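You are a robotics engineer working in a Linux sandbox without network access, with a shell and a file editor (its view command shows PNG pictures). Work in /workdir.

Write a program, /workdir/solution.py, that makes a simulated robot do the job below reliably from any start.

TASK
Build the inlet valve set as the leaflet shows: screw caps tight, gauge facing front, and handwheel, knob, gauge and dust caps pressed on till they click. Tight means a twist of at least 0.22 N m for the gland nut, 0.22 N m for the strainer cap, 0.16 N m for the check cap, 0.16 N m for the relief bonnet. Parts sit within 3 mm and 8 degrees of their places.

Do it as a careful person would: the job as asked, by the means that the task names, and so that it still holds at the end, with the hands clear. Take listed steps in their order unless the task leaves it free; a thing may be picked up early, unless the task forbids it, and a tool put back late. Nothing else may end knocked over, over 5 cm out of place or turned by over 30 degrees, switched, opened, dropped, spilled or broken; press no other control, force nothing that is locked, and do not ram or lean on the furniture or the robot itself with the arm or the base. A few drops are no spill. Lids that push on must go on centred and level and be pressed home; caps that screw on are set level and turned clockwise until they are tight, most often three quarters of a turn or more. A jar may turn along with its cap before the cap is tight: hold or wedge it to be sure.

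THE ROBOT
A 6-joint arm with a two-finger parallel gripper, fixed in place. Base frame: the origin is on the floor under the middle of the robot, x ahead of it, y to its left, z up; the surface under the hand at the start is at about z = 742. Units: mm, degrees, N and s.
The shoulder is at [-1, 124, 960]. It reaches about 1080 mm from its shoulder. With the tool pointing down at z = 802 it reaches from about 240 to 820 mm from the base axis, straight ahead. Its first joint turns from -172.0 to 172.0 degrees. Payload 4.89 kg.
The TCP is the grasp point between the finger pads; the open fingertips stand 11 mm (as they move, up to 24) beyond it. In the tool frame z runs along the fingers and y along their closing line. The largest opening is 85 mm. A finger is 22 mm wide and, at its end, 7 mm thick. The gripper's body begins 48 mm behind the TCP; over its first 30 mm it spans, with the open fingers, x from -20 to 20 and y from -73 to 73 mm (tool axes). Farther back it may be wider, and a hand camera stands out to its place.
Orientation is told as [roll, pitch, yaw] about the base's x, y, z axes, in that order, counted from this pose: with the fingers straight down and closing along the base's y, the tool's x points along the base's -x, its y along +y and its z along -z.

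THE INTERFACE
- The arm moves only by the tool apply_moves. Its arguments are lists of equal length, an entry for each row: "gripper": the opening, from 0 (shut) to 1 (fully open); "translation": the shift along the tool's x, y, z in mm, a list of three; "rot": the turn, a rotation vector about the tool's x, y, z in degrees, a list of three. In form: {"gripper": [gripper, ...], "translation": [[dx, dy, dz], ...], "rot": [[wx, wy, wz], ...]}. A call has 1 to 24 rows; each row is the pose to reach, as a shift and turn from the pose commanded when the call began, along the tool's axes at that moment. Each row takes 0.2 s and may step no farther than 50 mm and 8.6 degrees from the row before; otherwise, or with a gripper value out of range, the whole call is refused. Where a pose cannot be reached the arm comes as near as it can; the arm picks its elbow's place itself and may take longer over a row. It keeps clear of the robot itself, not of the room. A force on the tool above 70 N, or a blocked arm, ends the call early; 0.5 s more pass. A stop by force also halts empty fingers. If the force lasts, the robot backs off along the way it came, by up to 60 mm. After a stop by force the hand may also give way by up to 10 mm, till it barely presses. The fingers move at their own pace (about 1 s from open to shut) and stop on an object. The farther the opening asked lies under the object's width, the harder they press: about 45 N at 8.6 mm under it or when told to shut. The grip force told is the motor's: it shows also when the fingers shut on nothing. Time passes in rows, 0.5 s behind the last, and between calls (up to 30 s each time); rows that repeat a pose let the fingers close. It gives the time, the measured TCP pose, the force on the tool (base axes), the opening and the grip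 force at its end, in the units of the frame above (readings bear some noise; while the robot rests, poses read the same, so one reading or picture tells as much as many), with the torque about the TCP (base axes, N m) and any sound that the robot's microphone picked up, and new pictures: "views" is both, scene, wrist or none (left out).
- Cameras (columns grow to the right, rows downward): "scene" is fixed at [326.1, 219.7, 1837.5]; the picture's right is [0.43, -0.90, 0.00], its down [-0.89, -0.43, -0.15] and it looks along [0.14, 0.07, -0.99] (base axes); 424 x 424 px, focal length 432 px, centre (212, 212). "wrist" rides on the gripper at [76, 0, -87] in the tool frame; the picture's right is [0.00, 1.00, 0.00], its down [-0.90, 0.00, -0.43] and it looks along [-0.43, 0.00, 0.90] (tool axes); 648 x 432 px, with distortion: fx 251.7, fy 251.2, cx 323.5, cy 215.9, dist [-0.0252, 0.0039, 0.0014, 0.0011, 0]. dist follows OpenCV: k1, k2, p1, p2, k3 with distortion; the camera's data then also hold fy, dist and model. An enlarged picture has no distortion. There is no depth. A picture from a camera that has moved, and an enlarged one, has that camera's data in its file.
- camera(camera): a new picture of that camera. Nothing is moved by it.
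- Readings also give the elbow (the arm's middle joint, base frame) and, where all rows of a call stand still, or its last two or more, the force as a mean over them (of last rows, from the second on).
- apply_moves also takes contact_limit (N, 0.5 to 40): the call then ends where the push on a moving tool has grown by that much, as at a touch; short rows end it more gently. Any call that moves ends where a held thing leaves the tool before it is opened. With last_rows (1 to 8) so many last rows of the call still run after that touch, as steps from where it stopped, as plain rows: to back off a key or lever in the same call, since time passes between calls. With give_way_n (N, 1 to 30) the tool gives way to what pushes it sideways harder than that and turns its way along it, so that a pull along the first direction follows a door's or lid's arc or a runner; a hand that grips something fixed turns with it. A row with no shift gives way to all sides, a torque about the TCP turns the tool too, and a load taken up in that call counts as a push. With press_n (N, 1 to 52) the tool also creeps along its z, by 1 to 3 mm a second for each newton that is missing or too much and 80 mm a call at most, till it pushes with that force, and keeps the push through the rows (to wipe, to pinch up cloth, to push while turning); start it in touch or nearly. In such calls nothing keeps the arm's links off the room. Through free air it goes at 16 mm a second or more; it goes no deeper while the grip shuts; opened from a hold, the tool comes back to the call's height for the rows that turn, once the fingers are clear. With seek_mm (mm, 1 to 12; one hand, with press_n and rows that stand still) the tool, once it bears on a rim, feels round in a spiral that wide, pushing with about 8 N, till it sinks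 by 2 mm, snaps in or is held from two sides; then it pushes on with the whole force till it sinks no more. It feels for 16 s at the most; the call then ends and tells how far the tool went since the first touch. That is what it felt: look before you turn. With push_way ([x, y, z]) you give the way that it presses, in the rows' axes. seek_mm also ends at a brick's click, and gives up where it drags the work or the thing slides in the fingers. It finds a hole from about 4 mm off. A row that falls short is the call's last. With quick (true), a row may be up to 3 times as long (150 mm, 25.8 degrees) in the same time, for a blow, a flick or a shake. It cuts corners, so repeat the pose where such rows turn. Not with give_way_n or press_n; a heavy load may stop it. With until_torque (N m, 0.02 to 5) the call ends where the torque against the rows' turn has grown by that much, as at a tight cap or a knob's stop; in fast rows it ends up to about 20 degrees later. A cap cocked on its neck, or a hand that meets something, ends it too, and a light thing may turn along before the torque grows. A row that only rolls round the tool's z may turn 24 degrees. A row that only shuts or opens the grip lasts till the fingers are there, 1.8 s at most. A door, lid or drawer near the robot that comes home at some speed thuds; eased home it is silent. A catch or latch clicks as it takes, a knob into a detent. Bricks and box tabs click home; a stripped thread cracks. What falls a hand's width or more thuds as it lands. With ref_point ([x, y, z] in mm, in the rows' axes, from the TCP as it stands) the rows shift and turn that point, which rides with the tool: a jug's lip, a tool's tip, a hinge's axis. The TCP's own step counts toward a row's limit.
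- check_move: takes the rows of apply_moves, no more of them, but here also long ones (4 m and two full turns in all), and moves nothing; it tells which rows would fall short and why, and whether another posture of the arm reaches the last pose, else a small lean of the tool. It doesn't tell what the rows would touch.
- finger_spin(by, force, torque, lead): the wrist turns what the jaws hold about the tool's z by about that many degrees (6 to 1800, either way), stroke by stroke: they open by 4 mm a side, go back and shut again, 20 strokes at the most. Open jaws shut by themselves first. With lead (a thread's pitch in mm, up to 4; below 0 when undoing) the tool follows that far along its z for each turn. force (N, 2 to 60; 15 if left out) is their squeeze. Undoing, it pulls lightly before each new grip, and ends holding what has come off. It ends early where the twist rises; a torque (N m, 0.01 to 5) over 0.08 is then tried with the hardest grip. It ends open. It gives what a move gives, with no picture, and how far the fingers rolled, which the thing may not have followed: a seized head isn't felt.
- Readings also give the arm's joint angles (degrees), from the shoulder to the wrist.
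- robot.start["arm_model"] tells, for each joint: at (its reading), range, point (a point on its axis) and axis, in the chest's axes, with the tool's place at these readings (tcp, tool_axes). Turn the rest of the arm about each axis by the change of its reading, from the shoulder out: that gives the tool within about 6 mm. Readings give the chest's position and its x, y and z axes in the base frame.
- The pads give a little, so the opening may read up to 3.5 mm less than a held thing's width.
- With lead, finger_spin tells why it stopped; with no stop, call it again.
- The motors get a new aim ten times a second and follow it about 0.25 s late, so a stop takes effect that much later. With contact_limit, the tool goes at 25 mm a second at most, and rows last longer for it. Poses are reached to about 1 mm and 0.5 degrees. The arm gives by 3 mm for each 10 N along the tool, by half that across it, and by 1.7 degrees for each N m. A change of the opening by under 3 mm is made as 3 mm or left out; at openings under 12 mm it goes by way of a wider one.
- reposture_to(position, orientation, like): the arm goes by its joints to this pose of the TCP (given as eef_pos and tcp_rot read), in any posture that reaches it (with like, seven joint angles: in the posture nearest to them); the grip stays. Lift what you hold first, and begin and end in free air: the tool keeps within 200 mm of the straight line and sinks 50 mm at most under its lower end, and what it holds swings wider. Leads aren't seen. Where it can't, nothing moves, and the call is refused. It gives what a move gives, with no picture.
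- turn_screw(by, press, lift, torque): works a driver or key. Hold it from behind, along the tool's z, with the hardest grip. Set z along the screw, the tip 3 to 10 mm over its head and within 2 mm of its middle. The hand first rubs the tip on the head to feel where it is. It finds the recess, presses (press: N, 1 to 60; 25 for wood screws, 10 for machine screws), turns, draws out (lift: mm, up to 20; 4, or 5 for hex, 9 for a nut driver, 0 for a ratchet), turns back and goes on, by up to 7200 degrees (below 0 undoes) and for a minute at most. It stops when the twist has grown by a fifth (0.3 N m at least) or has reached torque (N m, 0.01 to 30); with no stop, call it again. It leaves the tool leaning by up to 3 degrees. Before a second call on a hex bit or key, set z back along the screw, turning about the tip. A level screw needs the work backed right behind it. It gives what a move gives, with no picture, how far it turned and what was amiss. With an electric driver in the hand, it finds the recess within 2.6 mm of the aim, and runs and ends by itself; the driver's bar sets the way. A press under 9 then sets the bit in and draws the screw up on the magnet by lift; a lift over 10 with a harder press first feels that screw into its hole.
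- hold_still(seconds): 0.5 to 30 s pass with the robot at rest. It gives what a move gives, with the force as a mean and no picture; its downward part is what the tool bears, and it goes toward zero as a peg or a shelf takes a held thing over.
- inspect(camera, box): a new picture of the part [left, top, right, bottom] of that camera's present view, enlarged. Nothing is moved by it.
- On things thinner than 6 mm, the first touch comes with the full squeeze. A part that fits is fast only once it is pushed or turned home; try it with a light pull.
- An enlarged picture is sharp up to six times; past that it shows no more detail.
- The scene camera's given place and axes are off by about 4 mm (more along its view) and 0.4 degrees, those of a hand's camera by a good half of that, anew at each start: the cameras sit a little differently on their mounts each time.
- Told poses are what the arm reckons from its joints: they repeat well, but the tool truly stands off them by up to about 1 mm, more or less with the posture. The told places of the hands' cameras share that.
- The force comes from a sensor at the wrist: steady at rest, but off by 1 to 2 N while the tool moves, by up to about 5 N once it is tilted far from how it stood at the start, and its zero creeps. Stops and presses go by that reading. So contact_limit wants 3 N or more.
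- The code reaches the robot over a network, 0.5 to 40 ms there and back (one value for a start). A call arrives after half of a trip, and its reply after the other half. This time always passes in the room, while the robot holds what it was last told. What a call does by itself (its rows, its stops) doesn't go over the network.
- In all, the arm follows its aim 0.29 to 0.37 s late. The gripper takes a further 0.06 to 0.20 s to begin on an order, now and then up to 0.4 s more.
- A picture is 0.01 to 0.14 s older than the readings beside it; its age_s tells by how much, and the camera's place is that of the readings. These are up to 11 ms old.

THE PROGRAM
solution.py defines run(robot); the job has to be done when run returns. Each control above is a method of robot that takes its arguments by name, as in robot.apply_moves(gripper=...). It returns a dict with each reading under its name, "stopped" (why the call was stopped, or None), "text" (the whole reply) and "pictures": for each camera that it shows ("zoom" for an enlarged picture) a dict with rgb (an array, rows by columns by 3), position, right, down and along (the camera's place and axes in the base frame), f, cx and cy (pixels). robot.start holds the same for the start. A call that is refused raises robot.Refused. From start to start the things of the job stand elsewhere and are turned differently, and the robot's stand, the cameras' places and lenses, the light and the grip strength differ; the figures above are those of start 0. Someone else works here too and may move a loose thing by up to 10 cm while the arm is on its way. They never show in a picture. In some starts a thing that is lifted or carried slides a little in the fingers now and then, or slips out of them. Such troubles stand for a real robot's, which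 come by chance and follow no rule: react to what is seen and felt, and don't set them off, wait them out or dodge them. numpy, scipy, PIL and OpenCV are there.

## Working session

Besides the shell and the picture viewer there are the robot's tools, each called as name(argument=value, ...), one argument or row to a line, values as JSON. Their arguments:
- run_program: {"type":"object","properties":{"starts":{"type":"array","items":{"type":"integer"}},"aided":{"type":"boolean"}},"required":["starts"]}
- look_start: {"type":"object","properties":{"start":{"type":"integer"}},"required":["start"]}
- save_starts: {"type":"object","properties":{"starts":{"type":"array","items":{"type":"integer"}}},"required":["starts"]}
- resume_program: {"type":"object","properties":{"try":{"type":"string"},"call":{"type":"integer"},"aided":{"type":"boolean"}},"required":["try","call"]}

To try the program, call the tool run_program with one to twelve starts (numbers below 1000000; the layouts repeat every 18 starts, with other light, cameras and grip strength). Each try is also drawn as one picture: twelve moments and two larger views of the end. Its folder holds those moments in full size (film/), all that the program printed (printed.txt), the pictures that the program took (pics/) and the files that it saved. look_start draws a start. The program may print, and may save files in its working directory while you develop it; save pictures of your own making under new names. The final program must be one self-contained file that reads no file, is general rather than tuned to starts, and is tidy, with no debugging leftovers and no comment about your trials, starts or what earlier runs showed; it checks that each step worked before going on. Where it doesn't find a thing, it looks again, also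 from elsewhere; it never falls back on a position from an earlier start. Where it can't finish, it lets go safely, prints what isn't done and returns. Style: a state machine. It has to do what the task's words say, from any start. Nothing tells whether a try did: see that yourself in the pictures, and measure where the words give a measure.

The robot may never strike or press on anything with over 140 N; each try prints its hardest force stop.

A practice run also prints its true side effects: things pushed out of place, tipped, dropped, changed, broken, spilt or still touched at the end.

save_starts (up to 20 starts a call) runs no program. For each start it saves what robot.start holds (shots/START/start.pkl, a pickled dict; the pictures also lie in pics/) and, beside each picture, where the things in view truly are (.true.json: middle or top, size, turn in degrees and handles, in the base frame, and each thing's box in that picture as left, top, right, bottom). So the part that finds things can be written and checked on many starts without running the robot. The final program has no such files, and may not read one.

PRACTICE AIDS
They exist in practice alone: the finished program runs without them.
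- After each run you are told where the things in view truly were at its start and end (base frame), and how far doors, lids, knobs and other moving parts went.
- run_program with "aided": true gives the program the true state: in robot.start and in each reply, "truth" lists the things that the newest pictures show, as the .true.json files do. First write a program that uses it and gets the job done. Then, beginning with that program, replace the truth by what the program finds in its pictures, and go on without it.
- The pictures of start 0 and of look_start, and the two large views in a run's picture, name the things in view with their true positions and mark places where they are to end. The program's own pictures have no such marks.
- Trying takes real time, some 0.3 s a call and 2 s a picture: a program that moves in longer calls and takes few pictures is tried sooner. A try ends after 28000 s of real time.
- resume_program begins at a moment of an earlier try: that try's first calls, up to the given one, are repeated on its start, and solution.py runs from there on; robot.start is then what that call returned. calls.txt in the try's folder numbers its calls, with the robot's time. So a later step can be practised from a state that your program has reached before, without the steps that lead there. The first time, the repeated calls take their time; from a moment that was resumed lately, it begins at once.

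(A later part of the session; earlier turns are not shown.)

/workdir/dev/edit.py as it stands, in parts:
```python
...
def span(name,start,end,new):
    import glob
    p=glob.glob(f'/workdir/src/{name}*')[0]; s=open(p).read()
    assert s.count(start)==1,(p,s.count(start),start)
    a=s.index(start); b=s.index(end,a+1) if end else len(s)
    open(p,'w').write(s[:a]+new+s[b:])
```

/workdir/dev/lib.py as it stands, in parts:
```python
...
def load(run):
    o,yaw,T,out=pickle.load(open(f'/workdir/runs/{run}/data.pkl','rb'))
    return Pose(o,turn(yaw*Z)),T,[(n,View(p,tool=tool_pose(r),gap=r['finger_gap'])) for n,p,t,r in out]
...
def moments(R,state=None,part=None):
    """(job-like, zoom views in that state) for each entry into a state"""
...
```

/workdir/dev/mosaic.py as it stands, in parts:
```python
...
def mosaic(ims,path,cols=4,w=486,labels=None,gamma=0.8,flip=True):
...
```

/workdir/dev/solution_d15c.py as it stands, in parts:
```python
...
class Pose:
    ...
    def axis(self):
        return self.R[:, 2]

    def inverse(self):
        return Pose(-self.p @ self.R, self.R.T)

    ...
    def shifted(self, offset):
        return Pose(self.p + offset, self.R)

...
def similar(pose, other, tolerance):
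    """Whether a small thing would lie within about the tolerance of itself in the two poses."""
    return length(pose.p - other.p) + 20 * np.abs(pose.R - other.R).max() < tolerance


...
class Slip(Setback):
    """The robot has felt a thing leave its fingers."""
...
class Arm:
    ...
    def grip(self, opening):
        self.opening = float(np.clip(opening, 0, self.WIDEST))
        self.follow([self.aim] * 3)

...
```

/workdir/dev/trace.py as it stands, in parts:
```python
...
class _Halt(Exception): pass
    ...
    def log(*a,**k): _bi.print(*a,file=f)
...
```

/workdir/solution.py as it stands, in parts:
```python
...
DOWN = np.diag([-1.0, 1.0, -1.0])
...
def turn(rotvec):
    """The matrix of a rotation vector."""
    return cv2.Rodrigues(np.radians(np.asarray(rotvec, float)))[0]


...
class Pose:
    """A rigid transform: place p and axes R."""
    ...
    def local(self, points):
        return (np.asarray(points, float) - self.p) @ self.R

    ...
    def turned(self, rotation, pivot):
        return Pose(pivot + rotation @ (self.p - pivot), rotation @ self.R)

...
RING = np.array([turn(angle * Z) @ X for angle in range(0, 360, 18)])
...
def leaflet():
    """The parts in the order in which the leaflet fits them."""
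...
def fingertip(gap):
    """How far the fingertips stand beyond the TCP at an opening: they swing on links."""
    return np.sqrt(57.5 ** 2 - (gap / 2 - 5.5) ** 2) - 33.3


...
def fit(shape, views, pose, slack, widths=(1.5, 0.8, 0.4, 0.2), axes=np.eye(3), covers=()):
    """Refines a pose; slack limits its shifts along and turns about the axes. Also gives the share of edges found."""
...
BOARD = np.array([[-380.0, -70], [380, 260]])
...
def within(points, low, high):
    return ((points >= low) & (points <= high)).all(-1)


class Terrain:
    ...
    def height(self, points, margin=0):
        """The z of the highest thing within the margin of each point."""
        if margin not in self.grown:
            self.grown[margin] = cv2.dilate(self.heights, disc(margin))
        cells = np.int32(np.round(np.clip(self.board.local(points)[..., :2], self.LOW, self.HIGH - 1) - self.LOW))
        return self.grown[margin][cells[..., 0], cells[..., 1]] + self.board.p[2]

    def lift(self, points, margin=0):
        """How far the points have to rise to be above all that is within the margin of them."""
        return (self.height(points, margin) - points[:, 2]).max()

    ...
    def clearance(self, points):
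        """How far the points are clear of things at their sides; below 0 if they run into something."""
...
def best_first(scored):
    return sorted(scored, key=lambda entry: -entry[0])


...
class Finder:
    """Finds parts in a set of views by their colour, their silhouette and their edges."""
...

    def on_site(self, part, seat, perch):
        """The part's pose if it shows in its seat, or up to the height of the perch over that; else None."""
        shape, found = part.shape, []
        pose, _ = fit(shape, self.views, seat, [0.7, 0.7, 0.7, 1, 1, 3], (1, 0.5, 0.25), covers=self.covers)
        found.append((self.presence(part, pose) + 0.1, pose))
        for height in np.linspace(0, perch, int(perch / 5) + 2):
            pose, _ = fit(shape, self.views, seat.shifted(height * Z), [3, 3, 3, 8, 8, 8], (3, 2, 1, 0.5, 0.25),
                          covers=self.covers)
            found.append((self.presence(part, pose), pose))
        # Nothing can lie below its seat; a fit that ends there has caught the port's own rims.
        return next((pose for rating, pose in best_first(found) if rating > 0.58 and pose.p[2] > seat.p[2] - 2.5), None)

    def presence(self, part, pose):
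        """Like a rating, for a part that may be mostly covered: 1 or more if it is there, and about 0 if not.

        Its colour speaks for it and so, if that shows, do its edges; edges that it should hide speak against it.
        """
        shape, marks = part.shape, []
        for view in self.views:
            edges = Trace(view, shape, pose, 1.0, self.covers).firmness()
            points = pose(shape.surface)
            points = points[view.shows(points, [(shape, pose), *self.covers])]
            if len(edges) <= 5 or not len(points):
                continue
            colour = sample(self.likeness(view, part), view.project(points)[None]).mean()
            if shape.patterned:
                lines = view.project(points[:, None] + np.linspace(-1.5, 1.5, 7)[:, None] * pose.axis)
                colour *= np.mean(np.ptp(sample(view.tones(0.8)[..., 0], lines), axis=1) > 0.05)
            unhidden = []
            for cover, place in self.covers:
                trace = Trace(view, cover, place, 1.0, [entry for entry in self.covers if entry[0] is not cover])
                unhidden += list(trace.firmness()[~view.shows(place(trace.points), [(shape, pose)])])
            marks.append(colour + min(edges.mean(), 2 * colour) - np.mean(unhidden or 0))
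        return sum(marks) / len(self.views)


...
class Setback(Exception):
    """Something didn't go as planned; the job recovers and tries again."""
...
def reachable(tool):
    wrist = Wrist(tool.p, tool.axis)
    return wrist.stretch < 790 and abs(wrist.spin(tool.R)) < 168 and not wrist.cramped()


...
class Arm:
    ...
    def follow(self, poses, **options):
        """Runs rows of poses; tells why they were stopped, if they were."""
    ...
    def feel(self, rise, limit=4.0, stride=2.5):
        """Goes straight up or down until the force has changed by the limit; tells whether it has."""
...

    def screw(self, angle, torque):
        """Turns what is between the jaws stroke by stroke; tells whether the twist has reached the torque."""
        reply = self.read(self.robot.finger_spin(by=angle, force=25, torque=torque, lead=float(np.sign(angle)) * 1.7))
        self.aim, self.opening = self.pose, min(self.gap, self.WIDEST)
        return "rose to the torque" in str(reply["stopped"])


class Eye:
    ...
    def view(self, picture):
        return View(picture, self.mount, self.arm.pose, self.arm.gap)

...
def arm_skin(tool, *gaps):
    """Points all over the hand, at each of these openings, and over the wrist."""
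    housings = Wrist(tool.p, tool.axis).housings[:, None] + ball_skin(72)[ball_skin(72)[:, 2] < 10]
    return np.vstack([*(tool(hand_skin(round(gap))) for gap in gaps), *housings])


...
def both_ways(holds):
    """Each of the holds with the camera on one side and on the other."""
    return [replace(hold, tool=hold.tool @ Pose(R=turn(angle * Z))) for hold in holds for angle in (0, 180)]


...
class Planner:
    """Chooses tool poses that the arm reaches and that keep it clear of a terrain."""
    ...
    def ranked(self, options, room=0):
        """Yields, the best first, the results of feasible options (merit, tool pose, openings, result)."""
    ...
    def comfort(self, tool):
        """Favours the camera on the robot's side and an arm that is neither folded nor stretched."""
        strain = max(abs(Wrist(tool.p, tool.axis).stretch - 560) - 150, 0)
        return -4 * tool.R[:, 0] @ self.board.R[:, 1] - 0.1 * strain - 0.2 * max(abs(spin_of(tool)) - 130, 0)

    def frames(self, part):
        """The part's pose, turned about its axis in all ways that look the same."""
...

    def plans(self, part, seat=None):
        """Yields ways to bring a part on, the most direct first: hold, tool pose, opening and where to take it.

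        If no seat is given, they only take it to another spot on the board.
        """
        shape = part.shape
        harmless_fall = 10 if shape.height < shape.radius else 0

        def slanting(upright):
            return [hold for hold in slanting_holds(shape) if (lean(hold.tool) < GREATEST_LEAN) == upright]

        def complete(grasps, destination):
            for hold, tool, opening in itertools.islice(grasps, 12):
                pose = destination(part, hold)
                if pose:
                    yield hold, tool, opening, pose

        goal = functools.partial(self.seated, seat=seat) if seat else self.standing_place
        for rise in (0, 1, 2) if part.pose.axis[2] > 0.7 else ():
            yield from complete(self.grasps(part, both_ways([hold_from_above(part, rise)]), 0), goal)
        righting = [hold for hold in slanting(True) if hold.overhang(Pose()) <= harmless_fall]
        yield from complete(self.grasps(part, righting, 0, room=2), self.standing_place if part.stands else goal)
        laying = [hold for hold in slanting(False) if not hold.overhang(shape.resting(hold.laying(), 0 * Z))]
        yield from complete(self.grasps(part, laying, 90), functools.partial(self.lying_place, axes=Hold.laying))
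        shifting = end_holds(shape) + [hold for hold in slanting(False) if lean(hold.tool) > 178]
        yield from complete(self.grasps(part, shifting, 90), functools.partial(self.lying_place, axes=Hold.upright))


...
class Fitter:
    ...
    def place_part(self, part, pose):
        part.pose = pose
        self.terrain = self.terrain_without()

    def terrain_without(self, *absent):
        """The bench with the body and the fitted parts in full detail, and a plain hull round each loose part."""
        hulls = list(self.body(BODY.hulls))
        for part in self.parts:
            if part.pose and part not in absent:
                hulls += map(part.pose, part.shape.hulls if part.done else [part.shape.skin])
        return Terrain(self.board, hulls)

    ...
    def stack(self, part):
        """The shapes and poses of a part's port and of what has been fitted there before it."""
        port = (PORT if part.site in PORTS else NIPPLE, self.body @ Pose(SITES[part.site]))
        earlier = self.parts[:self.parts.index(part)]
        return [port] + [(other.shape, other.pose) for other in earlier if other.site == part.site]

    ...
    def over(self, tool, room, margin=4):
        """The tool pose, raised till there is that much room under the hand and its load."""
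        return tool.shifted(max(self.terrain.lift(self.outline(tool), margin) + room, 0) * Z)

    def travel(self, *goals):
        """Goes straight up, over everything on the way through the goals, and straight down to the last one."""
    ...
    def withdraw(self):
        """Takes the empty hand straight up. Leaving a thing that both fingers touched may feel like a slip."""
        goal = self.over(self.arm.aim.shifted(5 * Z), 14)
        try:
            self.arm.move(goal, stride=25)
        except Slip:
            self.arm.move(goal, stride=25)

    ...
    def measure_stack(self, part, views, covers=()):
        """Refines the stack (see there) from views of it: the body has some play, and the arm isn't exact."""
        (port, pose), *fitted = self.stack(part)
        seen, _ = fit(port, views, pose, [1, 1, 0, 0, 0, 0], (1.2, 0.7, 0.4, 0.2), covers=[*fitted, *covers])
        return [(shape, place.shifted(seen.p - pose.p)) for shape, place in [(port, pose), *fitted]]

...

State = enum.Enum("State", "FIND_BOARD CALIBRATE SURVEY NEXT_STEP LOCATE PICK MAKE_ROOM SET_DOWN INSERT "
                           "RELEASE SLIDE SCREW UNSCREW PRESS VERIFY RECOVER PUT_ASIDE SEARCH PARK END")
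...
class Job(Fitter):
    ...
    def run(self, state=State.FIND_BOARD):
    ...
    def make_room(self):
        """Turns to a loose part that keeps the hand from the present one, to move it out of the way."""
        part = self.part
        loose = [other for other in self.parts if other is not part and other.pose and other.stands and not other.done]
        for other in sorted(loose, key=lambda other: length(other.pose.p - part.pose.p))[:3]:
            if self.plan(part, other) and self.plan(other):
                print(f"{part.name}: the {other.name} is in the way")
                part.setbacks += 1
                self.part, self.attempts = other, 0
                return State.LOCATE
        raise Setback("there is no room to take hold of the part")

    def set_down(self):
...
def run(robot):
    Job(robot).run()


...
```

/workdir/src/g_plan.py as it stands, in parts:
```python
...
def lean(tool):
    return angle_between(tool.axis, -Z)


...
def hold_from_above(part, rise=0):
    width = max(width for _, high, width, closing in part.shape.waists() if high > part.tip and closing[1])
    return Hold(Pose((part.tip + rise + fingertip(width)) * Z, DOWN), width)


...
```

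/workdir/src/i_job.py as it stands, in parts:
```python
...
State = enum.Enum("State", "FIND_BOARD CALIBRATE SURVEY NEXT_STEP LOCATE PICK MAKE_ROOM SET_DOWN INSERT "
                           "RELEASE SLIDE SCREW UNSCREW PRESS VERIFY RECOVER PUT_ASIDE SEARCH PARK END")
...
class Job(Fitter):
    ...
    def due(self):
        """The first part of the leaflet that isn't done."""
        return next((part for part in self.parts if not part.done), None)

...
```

```bash
cd /workdir && ./build final && cat > dev/t_same.py <<'E'
from dev.lib import *
import os
from multiprocessing import Pool
cv2.setNumThreads(1)
def one(run):
    R=Run(run); M=list(moments(R)); n=bad=0; aside=''
    for j,k in zip(M,M[1:]):
        if j.state=='PICK' and k.state in('INSERT','SET_DOWN'):
            plan=j.plan(j.part); n+=1
            if not similar(plan[3],k.destination,.01) or not similar(plan[0].tool.inverse(),k.held,3): bad+=1; print(run,j.part.name,'differs')
            if lean(plan[0].tool)<1 and j.part.pose.axis[2]>.7 and abs(plan[0].tool.p[2]-hold_from_above(j.part).tool.p[2])>.1: print(run,j.part.name,'raised')
    j=next(m for m in M if m.state=='PICK')
    for p in j.parts[1:]:
        if p.stands and p.pose:
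            q=j.plan(p); aside+='X' if not q else 'u' if q[3].axis[2]>.7 else 'l'
    print(run,n,'plans',bad,'differ; aside:',aside,flush=True)
Pool(2).map(one,sorted(os.path.basename(d) for d in glob.glob('runs/032*')),1)
E
timeout 550 ./py dev/t_same.py
cat > dev/hook_room.py <<'E'
_S={}
def _HOOK(job,st):
    arm=job.arm; part=job.part
    if not _S:
        k=int(abs(job.robot.start['pictures']['scene']['position'][0])*10+abs(job.robot.start['eef_pos'][1])*10); rng=_S['rng']=np.random.default_rng(k+1)
        _S['todo']={n:rng.uniform(8,55) for n in('filter seal','gauge seal')}; _S['room']={job.parts[i].name for i in rng.choice(10,3,replace=False)}; log('EXP',_S)
        old=job.carry_to_body
        def carry(goal):
            y=_S['todo'].pop(job.part.name,None)
            if not y: return old(goal)
            old(goal.shifted(-y*job.board.R[:,1]))
            o=arm.opening; arm.grip(arm.gap+8); arm.grip(o); raise Slip('EXP dropped %.0f in front'%y)
        job.carry_to_body=carry
    if st is State.PICK and part is job.due() and part.name in _S['room']:
        _S['room'].discard(part.name); c=[p for p in job.parts if p is not part and p.pose and p.stands and not p.done]
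        job.part=c[_S['rng'].integers(len(c))]; job.attempts=0; print('EXP moving',job.part.name); return State.LOCATE
E
./build hook=dev/hook_room.py
```

```text
032_start2000 21 plans 0 differ; aside: uuuuuuuuuuuuuuuuu
032_start2003 21 plans 0 differ; aside: uuuuuuuuuuuluuuuu
032_start2006 21 plans 0 differ; aside: uuuuuuuuuuuuuuuuu
032_start2009 23 plans 0 differ; aside: uuluuuuuuuuluuuuu
032_start2012 21 plans 0 differ; aside: uuuuuuuuuuuuuuuuu
```

run_program(
  starts=[2101,2104,2107,2110],
)

```text
start 2101: the program ran to its end; ended at 1301 s after 838 calls; force stops 0; side effects: none; picture: runs/039_start2101/film.png
truly, at the start (base frame, mm): seat bush middle [342.0, 337.0, 760.0], turned 75.0 degrees; tap spindle middle [224.0, 501.0, 748.0], turned 20.0 degrees; strainer basket middle [631.0, 390.0, 769.0], turned 87.0 degrees; fibre seal middle [448.0, 245.0, 763.0], turned -59.0 degrees; fibre seal middle [550.0, 73.0, 763.0], turned -59.0 degrees; check poppet middle [341.0, 238.0, 757.0], turned 53.0 degrees; check spring middle [549.0, 219.0, 766.0], turned 30.0 degrees; relief piston middle [470.0, -17.0, 747.0], turned -66.0 degrees; relief spring middle [552.0, -106.0, 747.0], turned 122.0 degrees; spring collar middle [733.0, 60.0, 765.0], turned -59.0 degrees; gland nut middle [268.0, 374.0, 760.0], turned 84.0 degrees; tap handwheel middle [451.0, 532.0, 759.0], turned -59.0 degrees; strainer cap middle [487.0, 472.0, 770.0], turned -59.0 degrees; check cap middle [485.0, 168.0, 771.0], turned 86.0 degrees; relief bonnet middle [711.0, -9.0, 769.0], turned -145.0 degrees; test knob middle [676.0, -138.0, 760.0], turned -59.0 degrees
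truly, at the end (base frame, mm): tap spindle middle [565.0, 351.0, 834.0], turned -93.0 degrees; strainer basket middle [598.0, 294.0, 817.0], turned 87.0 degrees; fibre seal middle [602.0, 299.0, 830.0], turned -59.0 degrees; fibre seal middle [550.0, 73.0, 763.0], turned -59.0 degrees; check poppet middle [633.0, 238.0, 817.0], turned 53.0 degrees; check spring middle [549.0, 219.0, 766.0], turned 30.0 degrees; relief piston middle [666.0, 182.0, 826.0], turned -132.0 degrees; relief spring middle [552.0, -106.0, 747.0], turned 122.0 degrees; spring collar middle [733.0, 60.0, 765.0], turned -59.0 degrees; gland nut middle [268.0, 374.0, 760.0], turned 84.0 degrees; tap handwheel middle [451.0, 532.0, 759.0], turned -59.0 degrees; strainer cap middle [487.0, 472.0, 770.0], turned -59.0 degrees; check cap middle [520.0, 154.0, 771.0], turned 85.0 degrees; relief bonnet middle [711.0, -9.0, 769.0], turned -145.0 degrees; test knob middle [676.0, -138.0, 760.0], turned -59.0 degrees; pressure gauge middle [805.0, -61.0, 794.0], turned -59.0 degrees
EXP moving check cap
filter seal, INSERT: EXP dropped 12 in front
strainer basket, LOCATE: the part isn't where it was last seen
strainer basket, SURVEY: the part is nowhere in sight
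strainer basket, SURVEY: the part is nowhere in sight
filter seal, SURVEY: the part is nowhere in sight
filter seal, SURVEY: the part is nowhere in sight
filter seal, SURVEY: the part is nowhere in sight
filter seal, SURVEY: the part is nowhere in sight
filter seal, SURVEY: the part is nowhere in sight
filter seal, SURVEY: the part is nowhere in sight
filter seal, SURVEY: the part is nowhere in sight
filter seal, SURVEY: the part is nowhere in sight
filter seal, SURVEY: the part is nowhere in sight
filter seal, SURVEY: the part is nowhere in sight
Not done: filter seal, gauge seal, check spring, relief spring, spring collar, gland nut, strainer cap, check cap, relief bonnet, handwheel, test knob, pressure gauge, blue dust cap, red dust cap

start 2104: the program ran to its end; ended at 1682 s after 788 calls; force stops 0; side effects: none; picture: runs/039_start2104/film.png
truly, at the start (base frame, mm): seat bush middle [268.0, 464.0, 744.0], turned 142.0 degrees; tap spindle middle [325.0, 664.0, 774.0], turned 87.0 degrees; strainer basket middle [505.0, 691.0, 765.0], turned -18.0 degrees; fibre seal middle [419.0, 454.0, 760.0], turned -41.0 degrees; fibre seal middle [569.0, 322.0, 760.0], turned -41.0 degrees; check poppet middle [189.0, 645.0, 753.0], turned -117.0 degrees; check spring middle [462.0, 682.0, 762.0], turned -48.0 degrees; relief piston middle [466.0, 299.0, 762.0], turned 132.0 degrees; relief spring middle [726.0, 99.0, 765.0], turned -164.0 degrees; spring collar middle [747.0, 365.0, 761.0], turned -41.0 degrees; gland nut middle [226.0, 582.0, 763.0], turned 79.0 degrees; tap handwheel middle [334.0, 728.0, 755.0], turned -41.0 degrees; strainer cap middle [386.0, 682.0, 767.0], turned -41.0 degrees; check cap middle [504.0, 369.0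, 768.0], turned -131.0 degrees; relief bonnet middle [565.0, 125.0, 754.0], turned 61.0 degrees; test knob middle [753.0, 160.0, 756.0], turned -41.0 degrees
truly, at the end (base frame, mm): fibre seal middle [696.0, 417.0, 817.0], turned -41.0 degrees; gland nut middle [498.0, 592.0, 814.0], turned 68.0 degrees; tap handwheel middle [498.0, 592.0, 855.0], turned -41.0 degrees; strainer cap middle [547.0, 548.0, 818.0], turned -42.0 degrees; check cap middle [597.0, 505.0, 820.0], turned -126.0 degrees; relief bonnet middle [646.0, 461.0, 832.0], turned 54.0 degrees; test knob middle [646.0, 461.0, 863.0], turned -41.0 degrees; pressure gauge middle [696.0, 418.0, 844.0], turned -41.0 degrees; dust cap middle [492.0, 536.0, 799.0], turned -81.0 degrees; dust cap middle [641.0, 405.0, 799.0], turned -45.0 degrees; valve body middle [589.0, 496.0, 781.0], turned -41.0 degrees; valve kit board middle [557.0, 459.0, 751.0], turned -41.0 degrees; valve set leaflet middle [810.0, 655.0, 869.0], turned -50.0 degrees
EXP moving blue dust cap
EXP moving relief spring
filter seal, INSERT: EXP dropped 45 in front
gauge seal, INSERT: EXP dropped 11 in front
EXP moving red dust cap
The valve set is built.

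start 2107: the program ran to its end; ended at 1381 s after 767 calls; force stops 0; side effects: none; picture: runs/039_start2107/film.png
truly, at the start (base frame, mm): seat bush middle [492.0, 191.0, 768.0], turned -60.0 degrees; tap spindle middle [451.0, 299.0, 786.0], turned 68.0 degrees; strainer basket middle [464.0, 362.0, 777.0], turned -48.0 degrees; fibre seal middle [505.0, 282.0, 771.0], turned -53.0 degrees; fibre seal middle [624.0, 122.0, 771.0], turned -53.0 degrees; check poppet middle [459.0, 254.0, 777.0], turned -116.0 degrees; check spring middle [654.0, 473.0, 774.0], turned -77.0 degrees; relief piston middle [593.0, 158.0, 786.0], turned -129.0 degrees; relief spring middle [553.0, 124.0, 776.0], turned -80.0 degrees; spring collar middle [807.0, 127.0, 773.0], turned -53.0 degrees; gland nut middle [319.0, 465.0, 774.0], turned -95.0 degrees; tap handwheel middle [478.0, 568.0, 767.0], turned -53.0 degrees; strainer cap middle [520.0, 512.0, 778.0], turned -53.0 degrees; check cap middle [539.0, 219.0, 779.0], turned -130.0 degrees; relief bonnet middle [596.0, -139.0, 765.0], turned -70.0 degrees; test knob middle [771.0, -75.0, 768.0], turned -53.0 degrees
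truly, at the end (base frame, mm): tap spindle middle [610.0, 400.0, 842.0], turned 68.0 degrees; strainer basket middle [650.0, 348.0, 825.0], turned -52.0 degrees; fibre seal middle [650.0, 347.0, 828.0], turned -49.0 degrees; fibre seal middle [736.0, 166.0, 767.0], turned -53.0 degrees; check poppet middle [689.0, 295.0, 825.0], turned -131.0 degrees; check spring middle [654.0, 473.0, 774.0], turned -77.0 degrees; relief piston middle [729.0, 242.0, 834.0], turned -129.0 degrees; relief spring middle [553.0, 124.0, 776.0], turned -80.0 degrees; spring collar middle [807.0, 127.0, 773.0], turned -53.0 degrees; gland nut middle [361.0, 424.0, 774.0], turned -101.0 degrees; tap handwheel middle [478.0, 568.0, 767.0], turned -53.0 degrees; strainer cap middle [520.0, 512.0, 778.0], turned -53.0 degrees; check cap middle [539.0, 219.0, 779.0], turned -130.0 degrees; relief bonnet middle [596.0, -139.0, 765.0], turned -70.0 degrees; test knob middle [792.0, -2.0, 768.0], turned -67.0 degrees; pressure gauge middle [891.0, 15.0, 802.0], turned -53.0 degrees
EXP moving test knob
EXP moving gland nut
EXP moving test knob
filter seal, INSERT: EXP dropped 45 in front
gauge seal, INSERT: EXP dropped 48 in front
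gauge seal, MAKE_ROOM: there is no room to take hold of the part
gauge seal, MAKE_ROOM: there is no room to take hold of the part
gauge seal, MAKE_ROOM: there is no room to take hold of the part
gauge seal, MAKE_ROOM: there is no room to take hold of the part
gauge seal, MAKE_ROOM: there is no room to take hold of the part
gauge seal, MAKE_ROOM: there is no room to take hold of the part
gauge seal, MAKE_ROOM: there is no room to take hold of the part
gauge seal, MAKE_ROOM: there is no room to take hold of the part
gauge seal, MAKE_ROOM: there is no room to take hold of the part
gauge seal, PICK: no hold brings the part any further
Not done: gauge seal, check spring, relief spring, spring collar, gland nut, strainer cap, check cap, relief bonnet, handwheel, test knob, pressure gauge, blue dust cap, red dust cap

start 2110: the program ran to its end; ended at 1452 s after 814 calls; force stops 0; side effects: none; picture: runs/039_start2110/film.png
truly, at the start (base frame, mm): seat bush middle [361.0, 509.0, 765.0], turned -96.0 degrees; tap spindle middle [485.0, 516.0, 783.0], turned -36.0 degrees; strainer basket middle [550.0, 552.0, 774.0], turned 68.0 degrees; fibre seal middle [531.0, 390.0, 768.0], turned -53.0 degrees; fibre seal middle [651.0, 229.0, 768.0], turned -53.0 degrees; check poppet middle [530.0, 329.0, 774.0], turned -87.0 degrees; check spring middle [509.0, 473.0, 771.0], turned -169.0 degrees; relief piston middle [740.0, -45.0, 771.0], turned -166.0 degrees; relief spring middle [744.0, 198.0, 773.0], turned 161.0 degrees; spring collar middle [834.0, 235.0, 770.0], turned -53.0 degrees; gland nut middle [431.0, 371.0, 765.0], turned 18.0 degrees; tap handwheel middle [505.0, 676.0, 764.0], turned -53.0 degrees; strainer cap middle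 [547.0, 619.0, 775.0], turned -53.0 degrees; check cap middle [603.0, 289.0, 776.0], turned -134.0 degrees; relief bonnet middle [880.0, 61.0, 771.0], turned -53.0 degrees; test knob middle [798.0, 33.0, 765.0], turned -53.0 degrees
truly, at the end (base frame, mm): tap spindle middle [637.0, 507.0, 839.0], turned -36.0 degrees; strainer basket middle [676.0, 455.0, 822.0], turned 72.0 degrees; fibre seal middle [677.0, 455.0, 826.0], turned -81.0 degrees; fibre seal middle [754.0, 268.0, 764.0], turned -58.0 degrees; check poppet middle [716.0, 402.0, 822.0], turned -87.0 degrees; check spring middle [509.0, 473.0, 771.0], turned -169.0 degrees; relief piston middle [755.0, 349.0, 831.0], turned -166.0 degrees; relief spring middle [744.0, 198.0, 773.0], turned 161.0 degrees; spring collar middle [834.0, 235.0, 770.0], turned -53.0 degrees; gland nut middle [541.0, 328.0, 771.0], turned 14.0 degrees; tap handwheel middle [505.0, 676.0, 764.0], turned -53.0 degrees; strainer cap middle [547.0, 619.0, 775.0], turned -53.0 degrees; check cap middle [603.0, 289.0, 776.0], turned -134.0 degrees; relief bonnet middle [880.0, 61.0, 771.0], turned -53.0 degrees; test knob middle [798.0, 33.0, 765.0], turned -53.0 degrees; pressure gauge middle [918.0, 123.0, 799.0], turned -53.0 degrees
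EXP moving gland nut
EXP moving gland nut
EXP moving gland nut
filter seal, INSERT: EXP dropped 40 in front
filter seal, MAKE_ROOM: there is no room to take hold of the part
gauge seal, INSERT: EXP dropped 39 in front
gauge seal, MAKE_ROOM: there is no room to take hold of the part
gauge seal, MAKE_ROOM: there is no room to take hold of the part
gauge seal, MAKE_ROOM: there is no room to take hold of the part
gauge seal, MAKE_ROOM: there is no room to take hold of the part
gauge seal, MAKE_ROOM: there is no room to take hold of the part
gauge seal, MAKE_ROOM: there is no room to take hold of the part
gauge seal, MAKE_ROOM: there is no room to take hold of the part
gauge seal, MAKE_ROOM: there is no room to take hold of the part
gauge seal, MAKE_ROOM: there is no room to take hold of the part
gauge seal, PICK: no hold brings the part any further
Not done: gauge seal, check spring, relief spring, spring collar, gland nut, strainer cap, check cap, relief bonnet, handwheel, test knob, pressure gauge, blue dust cap, red dust cap
```

```bash
cd /workdir && ./build final && md5sum solution.py && grep -c "EXP\|_HOOK" solution.py; ./py - <<'E'
from dev.lib import *
ims=[];L=[]
R=Run('039_start2101')
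for j in [m for m in moments(R,'VERIFY') if m.part.site=='filter'][-2:]:
    for n,v in zip(j.ns,j.get()): ims.append(v.rgb); L.append(f'2101 {j.part.name} #{n}')
for run in('039_start2107','039_start2110'):
    R=Run(run)
    for j in list(moments(R,'LOCATE','gauge seal'))[1:3]:
        for n,v in zip(j.ns,j.get()): ims.append(v.rgb); L.append(f'{run[-4:]} #{n}')
    for j in list(moments(R,'PICK','gauge seal'))[1:4]: print(run,j.board.local(j.part.pose.p),j.part.pose.axis@j.board.R)
    p=j.part; T=j.terrain_without(p); P=Planner(T)
    for f in P.frames(p):
        s=''
        for h in both_ways([hold_from_above(p)]):
            t=f@h.tool; pts=arm_skin(t,h.width,h.width+7); d=T.height(pts)-pts[:,2]
            s+=' | reach %d lift %.1f at %s'%(reachable(t),d.max(),np.round(j.board.local(pts[d.argmax()])))
        print(np.round(f.R[:,1]@j.board.R,1),s)
mosaic(ims,'/tmp/v/y.png',4,400,L,gamma=.7)
E
grep -E "^==|presence|cands" runs/039_start2101/trace.txt | awk '/RECOVER filter seal/{f=1} f' | head -40 | cut -c1-170
```

```text
336672a043e5b313879e0fe9d58d9a66  solution.py
0
039_start2107 [130.94 116.3    4.47] [0. 0. 1.]
039_start2107 [130.91 116.27   4.42] [0. 0. 1.]
039_start2107 [131.02 116.11   4.84] [0. 0. 1.]
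[-0.  1.  0.]  | reach 1 lift 60.1 at [136. 140.   6.] | reach 1 lift 60.1 at [126. 140.   6.]
[-0.3  1.   0. ]  | reach 1 lift 60.1 at [136. 142.   6.] | reach 1 lift 60.1 at [129. 140.   6.]
[-0.5  0.9  0. ]  | reach 1 lift 60.1 at [130. 140.   6.] | reach 1 lift 60.1 at [126. 140.   6.]
[-0.7  0.7  0. ]  | reach 1 lift 44.4 at [127. 135.   6.] | reach 0 lift 44.4 at [120. 138.   6.]
[-0.9  0.5  0. ]  | reach 1 lift 36.6 at [107. 121.   6.] | reach 0 lift 36.6 at [105. 118.   6.]
[-1.   0.3  0. ]  | reach 1 lift 50.1 at [106. 115.   6.] | reach 1 lift 50.1 at [105. 112.   6.]
[-1.  0.  0.]  | reach 1 lift 50.1 at [108. 111.   6.] | reach 1 lift 50.1 at [108. 105.   6.]
[-1.  -0.3  0. ]  | reach 1 lift 50.1 at [107. 115.   6.] | reach 1 lift 50.1 at [109. 109.   6.]
[-0.9 -0.5  0. ]  | reach 1 lift 50.1 at [107. 115.   6.] | reach 1 lift 50.1 at [108. 108.   6.]
[-0.7 -0.7  0. ]  | reach 1 lift 60.1 at [140. 141.   6.] | reach 1 lift 60.1 at [140. 141.   6.]
[-0.5 -0.9  0. ]  | reach 1 lift 60.1 at [133. 142.   6.] | reach 1 lift 60.1 at [136. 140.   6.]
[-0.3 -1.   0. ]  | reach 1 lift 60.1 at [126. 142.   6.] | reach 1 lift 60.1 at [133. 140.   6.]
039_start2110 [129.84 106.04   4.47] [0. 0. 1.]
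039_start2110 [129.97 105.35   4.76] [0. 0. 1.]
039_start2110 [130.34 105.71   4.84] [0. 0. 1.]
[-0.  1.  0.]  | reach 1 lift 28.1 at [137. 143.  38.] | reach 1 lift 28.1 at [123. 143.  38.]
[-0.3  1.   0. ]  | reach 1 lift 43.7 at [134. 135.   7.] | reach 1 lift 43.7 at [131. 134.   7.]
[-0.5  0.9  0. ]  | reach 1 lift 43.7 at [126. 135.   7.] | reach 1 lift 43.7 at [126. 135.   7.]
[-0.7  0.7  0. ]  | reach 1 lift 50.1 at [109. 111.   6.] | reach 1 lift 50.1 at [106. 115.   6.]
[-0.9  0.5  0. ]  | reach 1 lift 50.1 at [108. 113.   6.] | reach 0 lift 50.1 at [104. 108.   6.]
[-1.   0.3  0. ]  | reach 1 lift 50.1 at [108. 113.   6.] | reach 0 lift 50.1 at [105. 101.   6.]
[-1. -0.  0.]  | reach 1 lift 50.1 at [107. 114.   6.] | reach 1 lift 50.1 at [107. 104.   6.]
[-1.  -0.3  0. ]  | reach 1 lift 50.1 at [107. 111.   6.] | reach 1 lift 50.1 at [106. 104.   6.]
[-0.9 -0.5  0. ]  | reach 1 lift 50.1 at [109. 106.   6.] | reach 1 lift 50.1 at [104. 103.   6.]
[-0.7 -0.7  0. ]  | reach 1 lift 36.6 at [111. 102.   6.] | reach 1 lift 36.6 at [106.  97.   6.]
[-0.5 -0.9  0. ]  | reach 1 lift 43.7 at [134. 135.   7.] | reach 1 lift 43.7 at [134. 135.   7.]
[-0.3 -1.   0. ]  | reach 1 lift 43.7 at [127. 135.   7.] | reach 1 lift 43.7 at [130. 134.   7.]
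== RECOVER filter seal #235 t=399 
== VERIFY filter seal #237 t=403 
  presence -0.11 [239, 241] [-65.6   0.   65.4] ax[-0.1 -0.  89.9]
  presence 0.70 [239, 241] [-66.1   0.3  60.8] ax[ 3.1 -2.4 86.1]
  presence -0.12 [239, 241] [-66.    0.2  63.9] ax[ 7.7  1.8 82. ]
  presence 0.13 [239, 241] [-64.8   0.3  69.2] ax[ 1.2  3.7 86.1]
  presence 0.02 [239, 241] [-64.3  -1.2  72.8] ax[-5.3  5.2 82.6]
  presence 0.12 [239, 241] [-64.5  -0.6  79.1] ax[ 1.7 -0.5 88.2]
== SEARCH filter seal #241 t=409 
== SURVEY filter seal #241 t=409 
== LOCATE filter seal #277 t=431 [  92.7 -159.1   22.1] ax[-46.6 -42.4   7.8]
  cands [280, 282] 2.15 [  99.9 -155.     8. ] ax[ 0.  0. 90.] | 0.91 [ 102.3 -164.    22.9] ax[ 14.6 -75.4   0. ] | 0.91 [ 108.  -150.2   22.6] ax[64.6 25.4  0. ]
== NEXT_STEP filter seal #282 t=469 [  99.9 -155.     8. ] ax[ 0.  0. 90.]
== VERIFY strainer basket #282 t=469 [-65.3  -0.2  47.7] ax[-0.1 -0.1 89.9]
  presence 0.47 [284, 286] [-65.6  -0.3  48. ] ax[ 0.2 -0.  89.8]
  presence 0.45 [284, 286] [-65.6  -0.5  48. ] ax[ 0.3  0.3 89.6]
  presence 0.45 [284, 286] [-65.4  -0.4  48.1] ax[-0.   0.1 89.9]
  presence 0.42 [284, 286] [-66.1  -2.3  51. ] ax[-0.5  1.3 88.7]
  presence 0.40 [284, 286] [-64.3  -0.   55.6] ax[-2.8 -5.2 84.1]
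  presence 0.41 [284, 286] [-65.6   0.1  61.9] ax[-1.8 -7.4 82.4]
== SEARCH strainer basket #286 t=476 
  cands [288, 290] 1.14 [-75.  -31.5  19.4] ax[  0.  -77.1 -12.9] | 0.82 [-23.  -77.3  30.7] ax[  0.  -0. -90.] | 0.81 [-23.3 -77.4   0.1] ax[ 0.  0. 90.]
== SURVEY strainer basket #290 t=480 
== LOCATE strainer basket #326 t=503 [373.4   2.   38.7] ax[-70.1 -19.9   0. ]
  cands [328, 330] 1.09 [344.   21.9  25.1] ax[ 15.4 -74.2   3.1] | 0.95 [350.5 -10.5  26.5] ax[-14.  76.   0.] | 0.68 [370.4  -0.9  38.5] ax[-73. -17.   0.]
== RECOVER strainer basket #330 t=539 [373.4   2.   38.7] ax[-70.1 -19.9   0. ]
== SEARCH strainer basket #332 t=543 [373.4   2.   38.7] ax[-70.1 -19.9   0. ]
== SURVEY strainer basket #332 t=543 [373.4   2.   38.7] ax[-70.1 -19.9   0. ]
== RECOVER strainer basket #368 t=565 
== VERIFY strainer basket #370 t=599 
  presence 0.29 [372, 374] [-65.5  -0.5  47.8] ax[ 0.2  0.3 89.6]
  presence 0.27 [372, 374] [-65.6  -0.7  47.8] ax[ 0.5  0.7 89.1]
  presence 0.28 [372, 374] [-65.9  -0.6  47.8] ax[ 0.9  0.6 88.9]
  presence 0.32 [372, 374] [-65.7  -0.5  51.3] ax[-0.1  0.6 89.4]
  presence 0.33 [372, 374] [-65.6  -0.5  53.7] ax[ 0.2  0.3 89.6]
  presence 0.18 [372, 374] [-66.6  -1.6  63.9] ax[ 3.   8.8 80.7]
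== SEARCH strainer basket #374 t=604 
  cands [376, 378] 0.80 [-82.9 -51.8   2.1] ax[89.9  0.1  0. ] | 0.77 [-48.9 -51.8   2.1] ax[-89.9  -0.1   0. ] | 0.74 [-27.1 -93.9  18.6] ax[ 0.2 80.2 -9.8]
== SURVEY strainer basket #378 t=608 
== RECOVER strainer basket #414 t=632 
```

View /tmp/v/y.png

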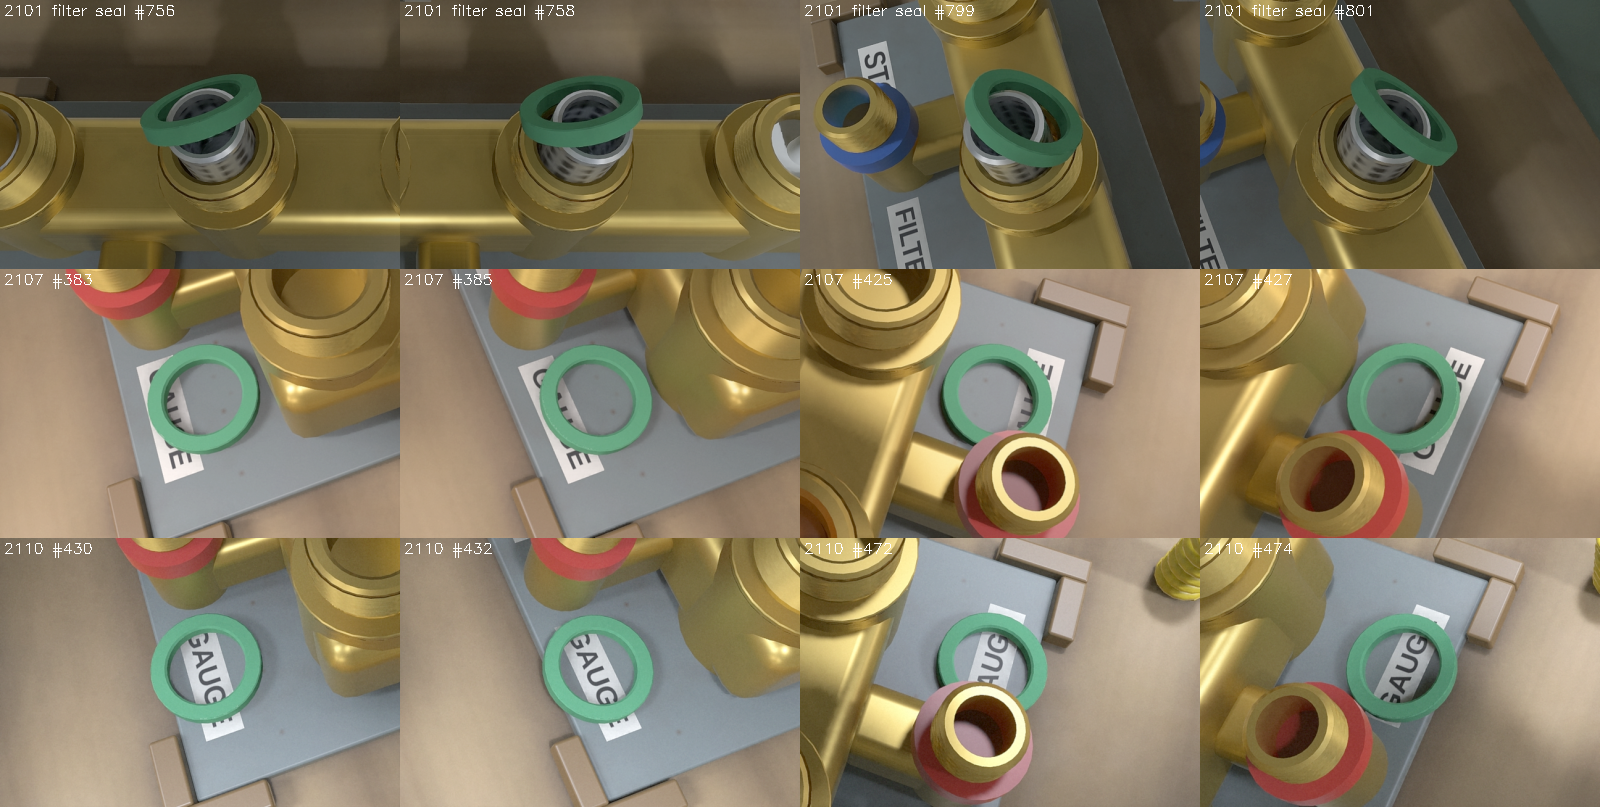

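```bash
cd /workdir && cp solution.py dev/solution_3366.py && cp -r src /tmp/src_3366 && ./py - <<'E'
from dev.edit import *
span('e_find','    def on_site(self, part, seat, perch):','    def presence(self, part, pose):',
'''    def on_site(self, part, seat, perch):
        """The part's pose if it shows in its seat, or up to the height of the perch over that; else None."""
        def rated(guess, slack=(3, 3, 3, 8, 8, 8), widths=(3, 2, 1, 0.5, 0.25), favour=0.0):
            pose, _ = fit(part.shape, self.views, guess, slack, widths, covers=self.covers)
            # Nothing can lie below its seat; a fit that ends there has caught the port's own rims.
            return (self.presence(part, pose) + favour if pose.p[2] > seat.p[2] - 2.5 else 0.0), pose

        raised = [seat.shifted(height * Z) for height in np.linspace(0, perch, int(perch / 5) + 2)]
        found = [rated(seat, (0.7, 0.7, 0.7, 1, 1, 3), (1, 0.5, 0.25), 0.1), *map(rated, raised)]
        if best_first(found)[0][0] < 0.8:
            found += [rated(pose.turned(turn(30 * side), pose.p), favour=-0.15)
                      for pose in raised[-2:] for side in RING[::4]]
        rating, pose = best_first(found)[0]
        return pose if rating > 0.58 else None

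''')
sub('f_arm','''    def screw(self, angle, torque):
''','''    def stroke(self, shift, force):
        """Moves slowly sideways while pushing down."""
        rows = [self.aim.shifted(share * shift) for share in np.linspace(-0.1, 1.1, 24).clip(0, 1)]
        self.follow(rows, press_n=force, push_way=(-Z @ self.aim.R).tolist())

    def screw(self, angle, torque):
''')
sub('g_plan','''    def plans(self, part, seat=None):
''','''    def dragging(self, part):
        """A tool pose with the shut fingertips on a part's top, and a shift that slides it into the open; else None."""
        terrain, middle, points = self.terrain, part.pose(part.shape.middle), part.pose(part.shape.bulk)
        top, core = [*middle[:2], points[:, 2].max()], middle + (points - middle) * [0.7, 0.7, 0]
        shares, options = np.linspace(0.2, 1, 5), []
        for way in RING @ self.board.R.T:
            shift = 45 * way
            if within(self.board.local(middle + shift)[:2], BOARD[0] + 25, BOARD[1] - 25) and all(
                    terrain.lift(core + share * shift) < 0 for share in shares):
                crowding = (terrain.height(middle + shift + 35 * RING) - self.board.p[2]).clip(0).mean()
                for yaw, slant in itertools.product(range(0, 360, 30), (0, 20, 40)):
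                    axes = turn(slant * np.cross(Z, way)) @ self.board.R @ turn(yaw * Z) @ DOWN
                    tool = Pose(top - fingertip(0) * axes[:, 2], axes)
                    merit = self.comfort(tool) - slant - 5 * crowding - 30 * way @ self.board.R[:, 1]
                    options.append((merit, tool, (0,), (tool, shift)))
        return next(((tool, shift) for tool, shift in self.ranked(options, room=2) if reachable(tool.shifted(shift))
                     and all(terrain.clearance(arm_skin(tool, 0) + share * shift) >= 2 for share in shares)), None)

    def plans(self, part, seat=None):
''')
sub('i_job','''PICK MAKE_ROOM SET_DOWN''','''PICK MAKE_ROOM DRAG SET_DOWN''',
'''        raise Setback("there is no room to take hold of the part")
''','''        return State.DRAG

    def drag(self):
        """Slides the part out of a nook, with the shut fingertips pushing lightly on its top."""
        part, arm = self.part, self.arm
        plan = Planner(self.terrain_without(part)).dragging(part)
        if not plan:
            raise Setback("there is no room to take hold of the part")
        tool, shift = plan
        print(f"{part.name}: it lies in a nook")
        part.setbacks += 1
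        arm.opening = 0.0
        self.travel(self.over(tool, 8))
        if not arm.feel(part.pose(part.shape.middle)[2] - arm.pose(fingertip(0) * Z)[2] - 2, stride=1.5):
            raise Setback("the part has moved")
        arm.stroke(shift, 6)
        self.place_part(part, part.pose.shifted(shift))
        self.withdraw()
        return State.LOCATE
''')
E
./build final && awk 'length>120' solution.py; cat > /tmp/t.py <<'E'
from dev.lib import *
for run in('039_start2107','039_start2110'):
    j=list(moments(Run(run),'MAKE_ROOM','gauge seal'))[0]; t=time.time(); q=Planner(j.terrain_without(j.part)).dragging(j.part)
    print(run,j.n,q and (j.board.local(q[0].p),lean(q[0]),q[0].R[:,1]@j.board.R,q[1]@j.board.R),'%.1fs'%(time.time()-t))
for j in [m for m in moments(Run('039_start2101'),'VERIFY','filter seal')][:4]:
    part=j.part; V=j.get(); t=time.time(); seat=j.seat(part); T=j.terrain_without(part); stack=j.measure_stack(part,V,[(part.shape,seat)])
    F=Finder(V,T,j.cast,stack); q=F.on_site(part,seat,max(T.lift(seat(part.shape.bulk)),0))
    print(j.n,q and (seat.local(q.p),q.axis@j.board.R,round(F.presence(part,q),2)),'%.1fs'%(time.time()-t))
    if q: j.place_part(part,q); p=j.plan(part); print('  plan',p and (lean(p[1]),j.board.local(p[3].p)))
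E
./py /tmp/t.py
cat > dev/t_ver5.py <<'E'
"""Replays the absent probes of run 032 through the present on_site."""
from dev.lib import *
import os
from multiprocessing import Pool
cv2.setNumThreads(1); got=[]; ob=best_first
def spy(s):
    o=ob(s); got.append(o[0][0]); return o
Finder.on_site.__globals__['best_first']=spy
def one(run):
    R=Run(run); M=list(moments(R)); out=[]
    for name,variant,there,_,_,n in pickle.load(open(R.d+'/probes.pkl','rb')):
        if there: continue
        j=[m for m in M if m.n<=n][-1]; part=j.part; assert part.name==name
        V=[R.view(k,j.mount) for k in [k for k in j.ns if k>n][:2]]; t=time.time()
        seat=j.seat(part); T=j.terrain_without(part); stack=j.measure_stack(part,V,[(part.shape,seat)]); seat=Pose([*stack[0][1].p[:2],seat.p[2]],seat.R)
        q=Finder(V,T,j.cast,stack).on_site(part,seat,max(T.lift(seat(part.shape.bulk)),0)); out.append((name,got[-1],bool(q),time.time()-t))
    return out
O=sum(Pool(2).map(one,sorted(os.path.basename(d) for d in glob.glob('runs/032*')),1),[])
print(len(O),'absent,',sum(o[2] for o in O),'accepted; slowest %.1fs'%max(o[3] for o in O)); print('; '.join('%s %.2f'%(p.name,max(o[1] for o in O if o[0]==p.name)) for p in leaflet()))
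E
timeout 540 ./py dev/t_ver5.py
```

```text
039_start2107 385 None 0.1s
039_start2110 432 (array([129.84,  97.85,  31.67]), np.float64(19.999999999999993), array([-0.5 , -0.81, -0.3 ]), array([ -0., -45.,   0.])) 0.1s
237 None 1.5s
458 None 1.4s
500 None 1.4s
542 None 1.4s
225 absent, 0 accepted; slowest 4.1s
seat bush 0.00; strainer basket 0.00; check poppet 0.00; relief piston 0.00; tap spindle 0.00; filter seal 0.00; gauge seal 0.00; check spring 0.10; relief spring 0.00; spring collar 0.27; gland nut 0.20; strainer cap 0.14; check cap 0.21; relief bonnet 0.25; handwheel 0.00; test knob -0.30; pressure gauge 0.10; blue dust cap 0.14; red dust cap 0.17
```

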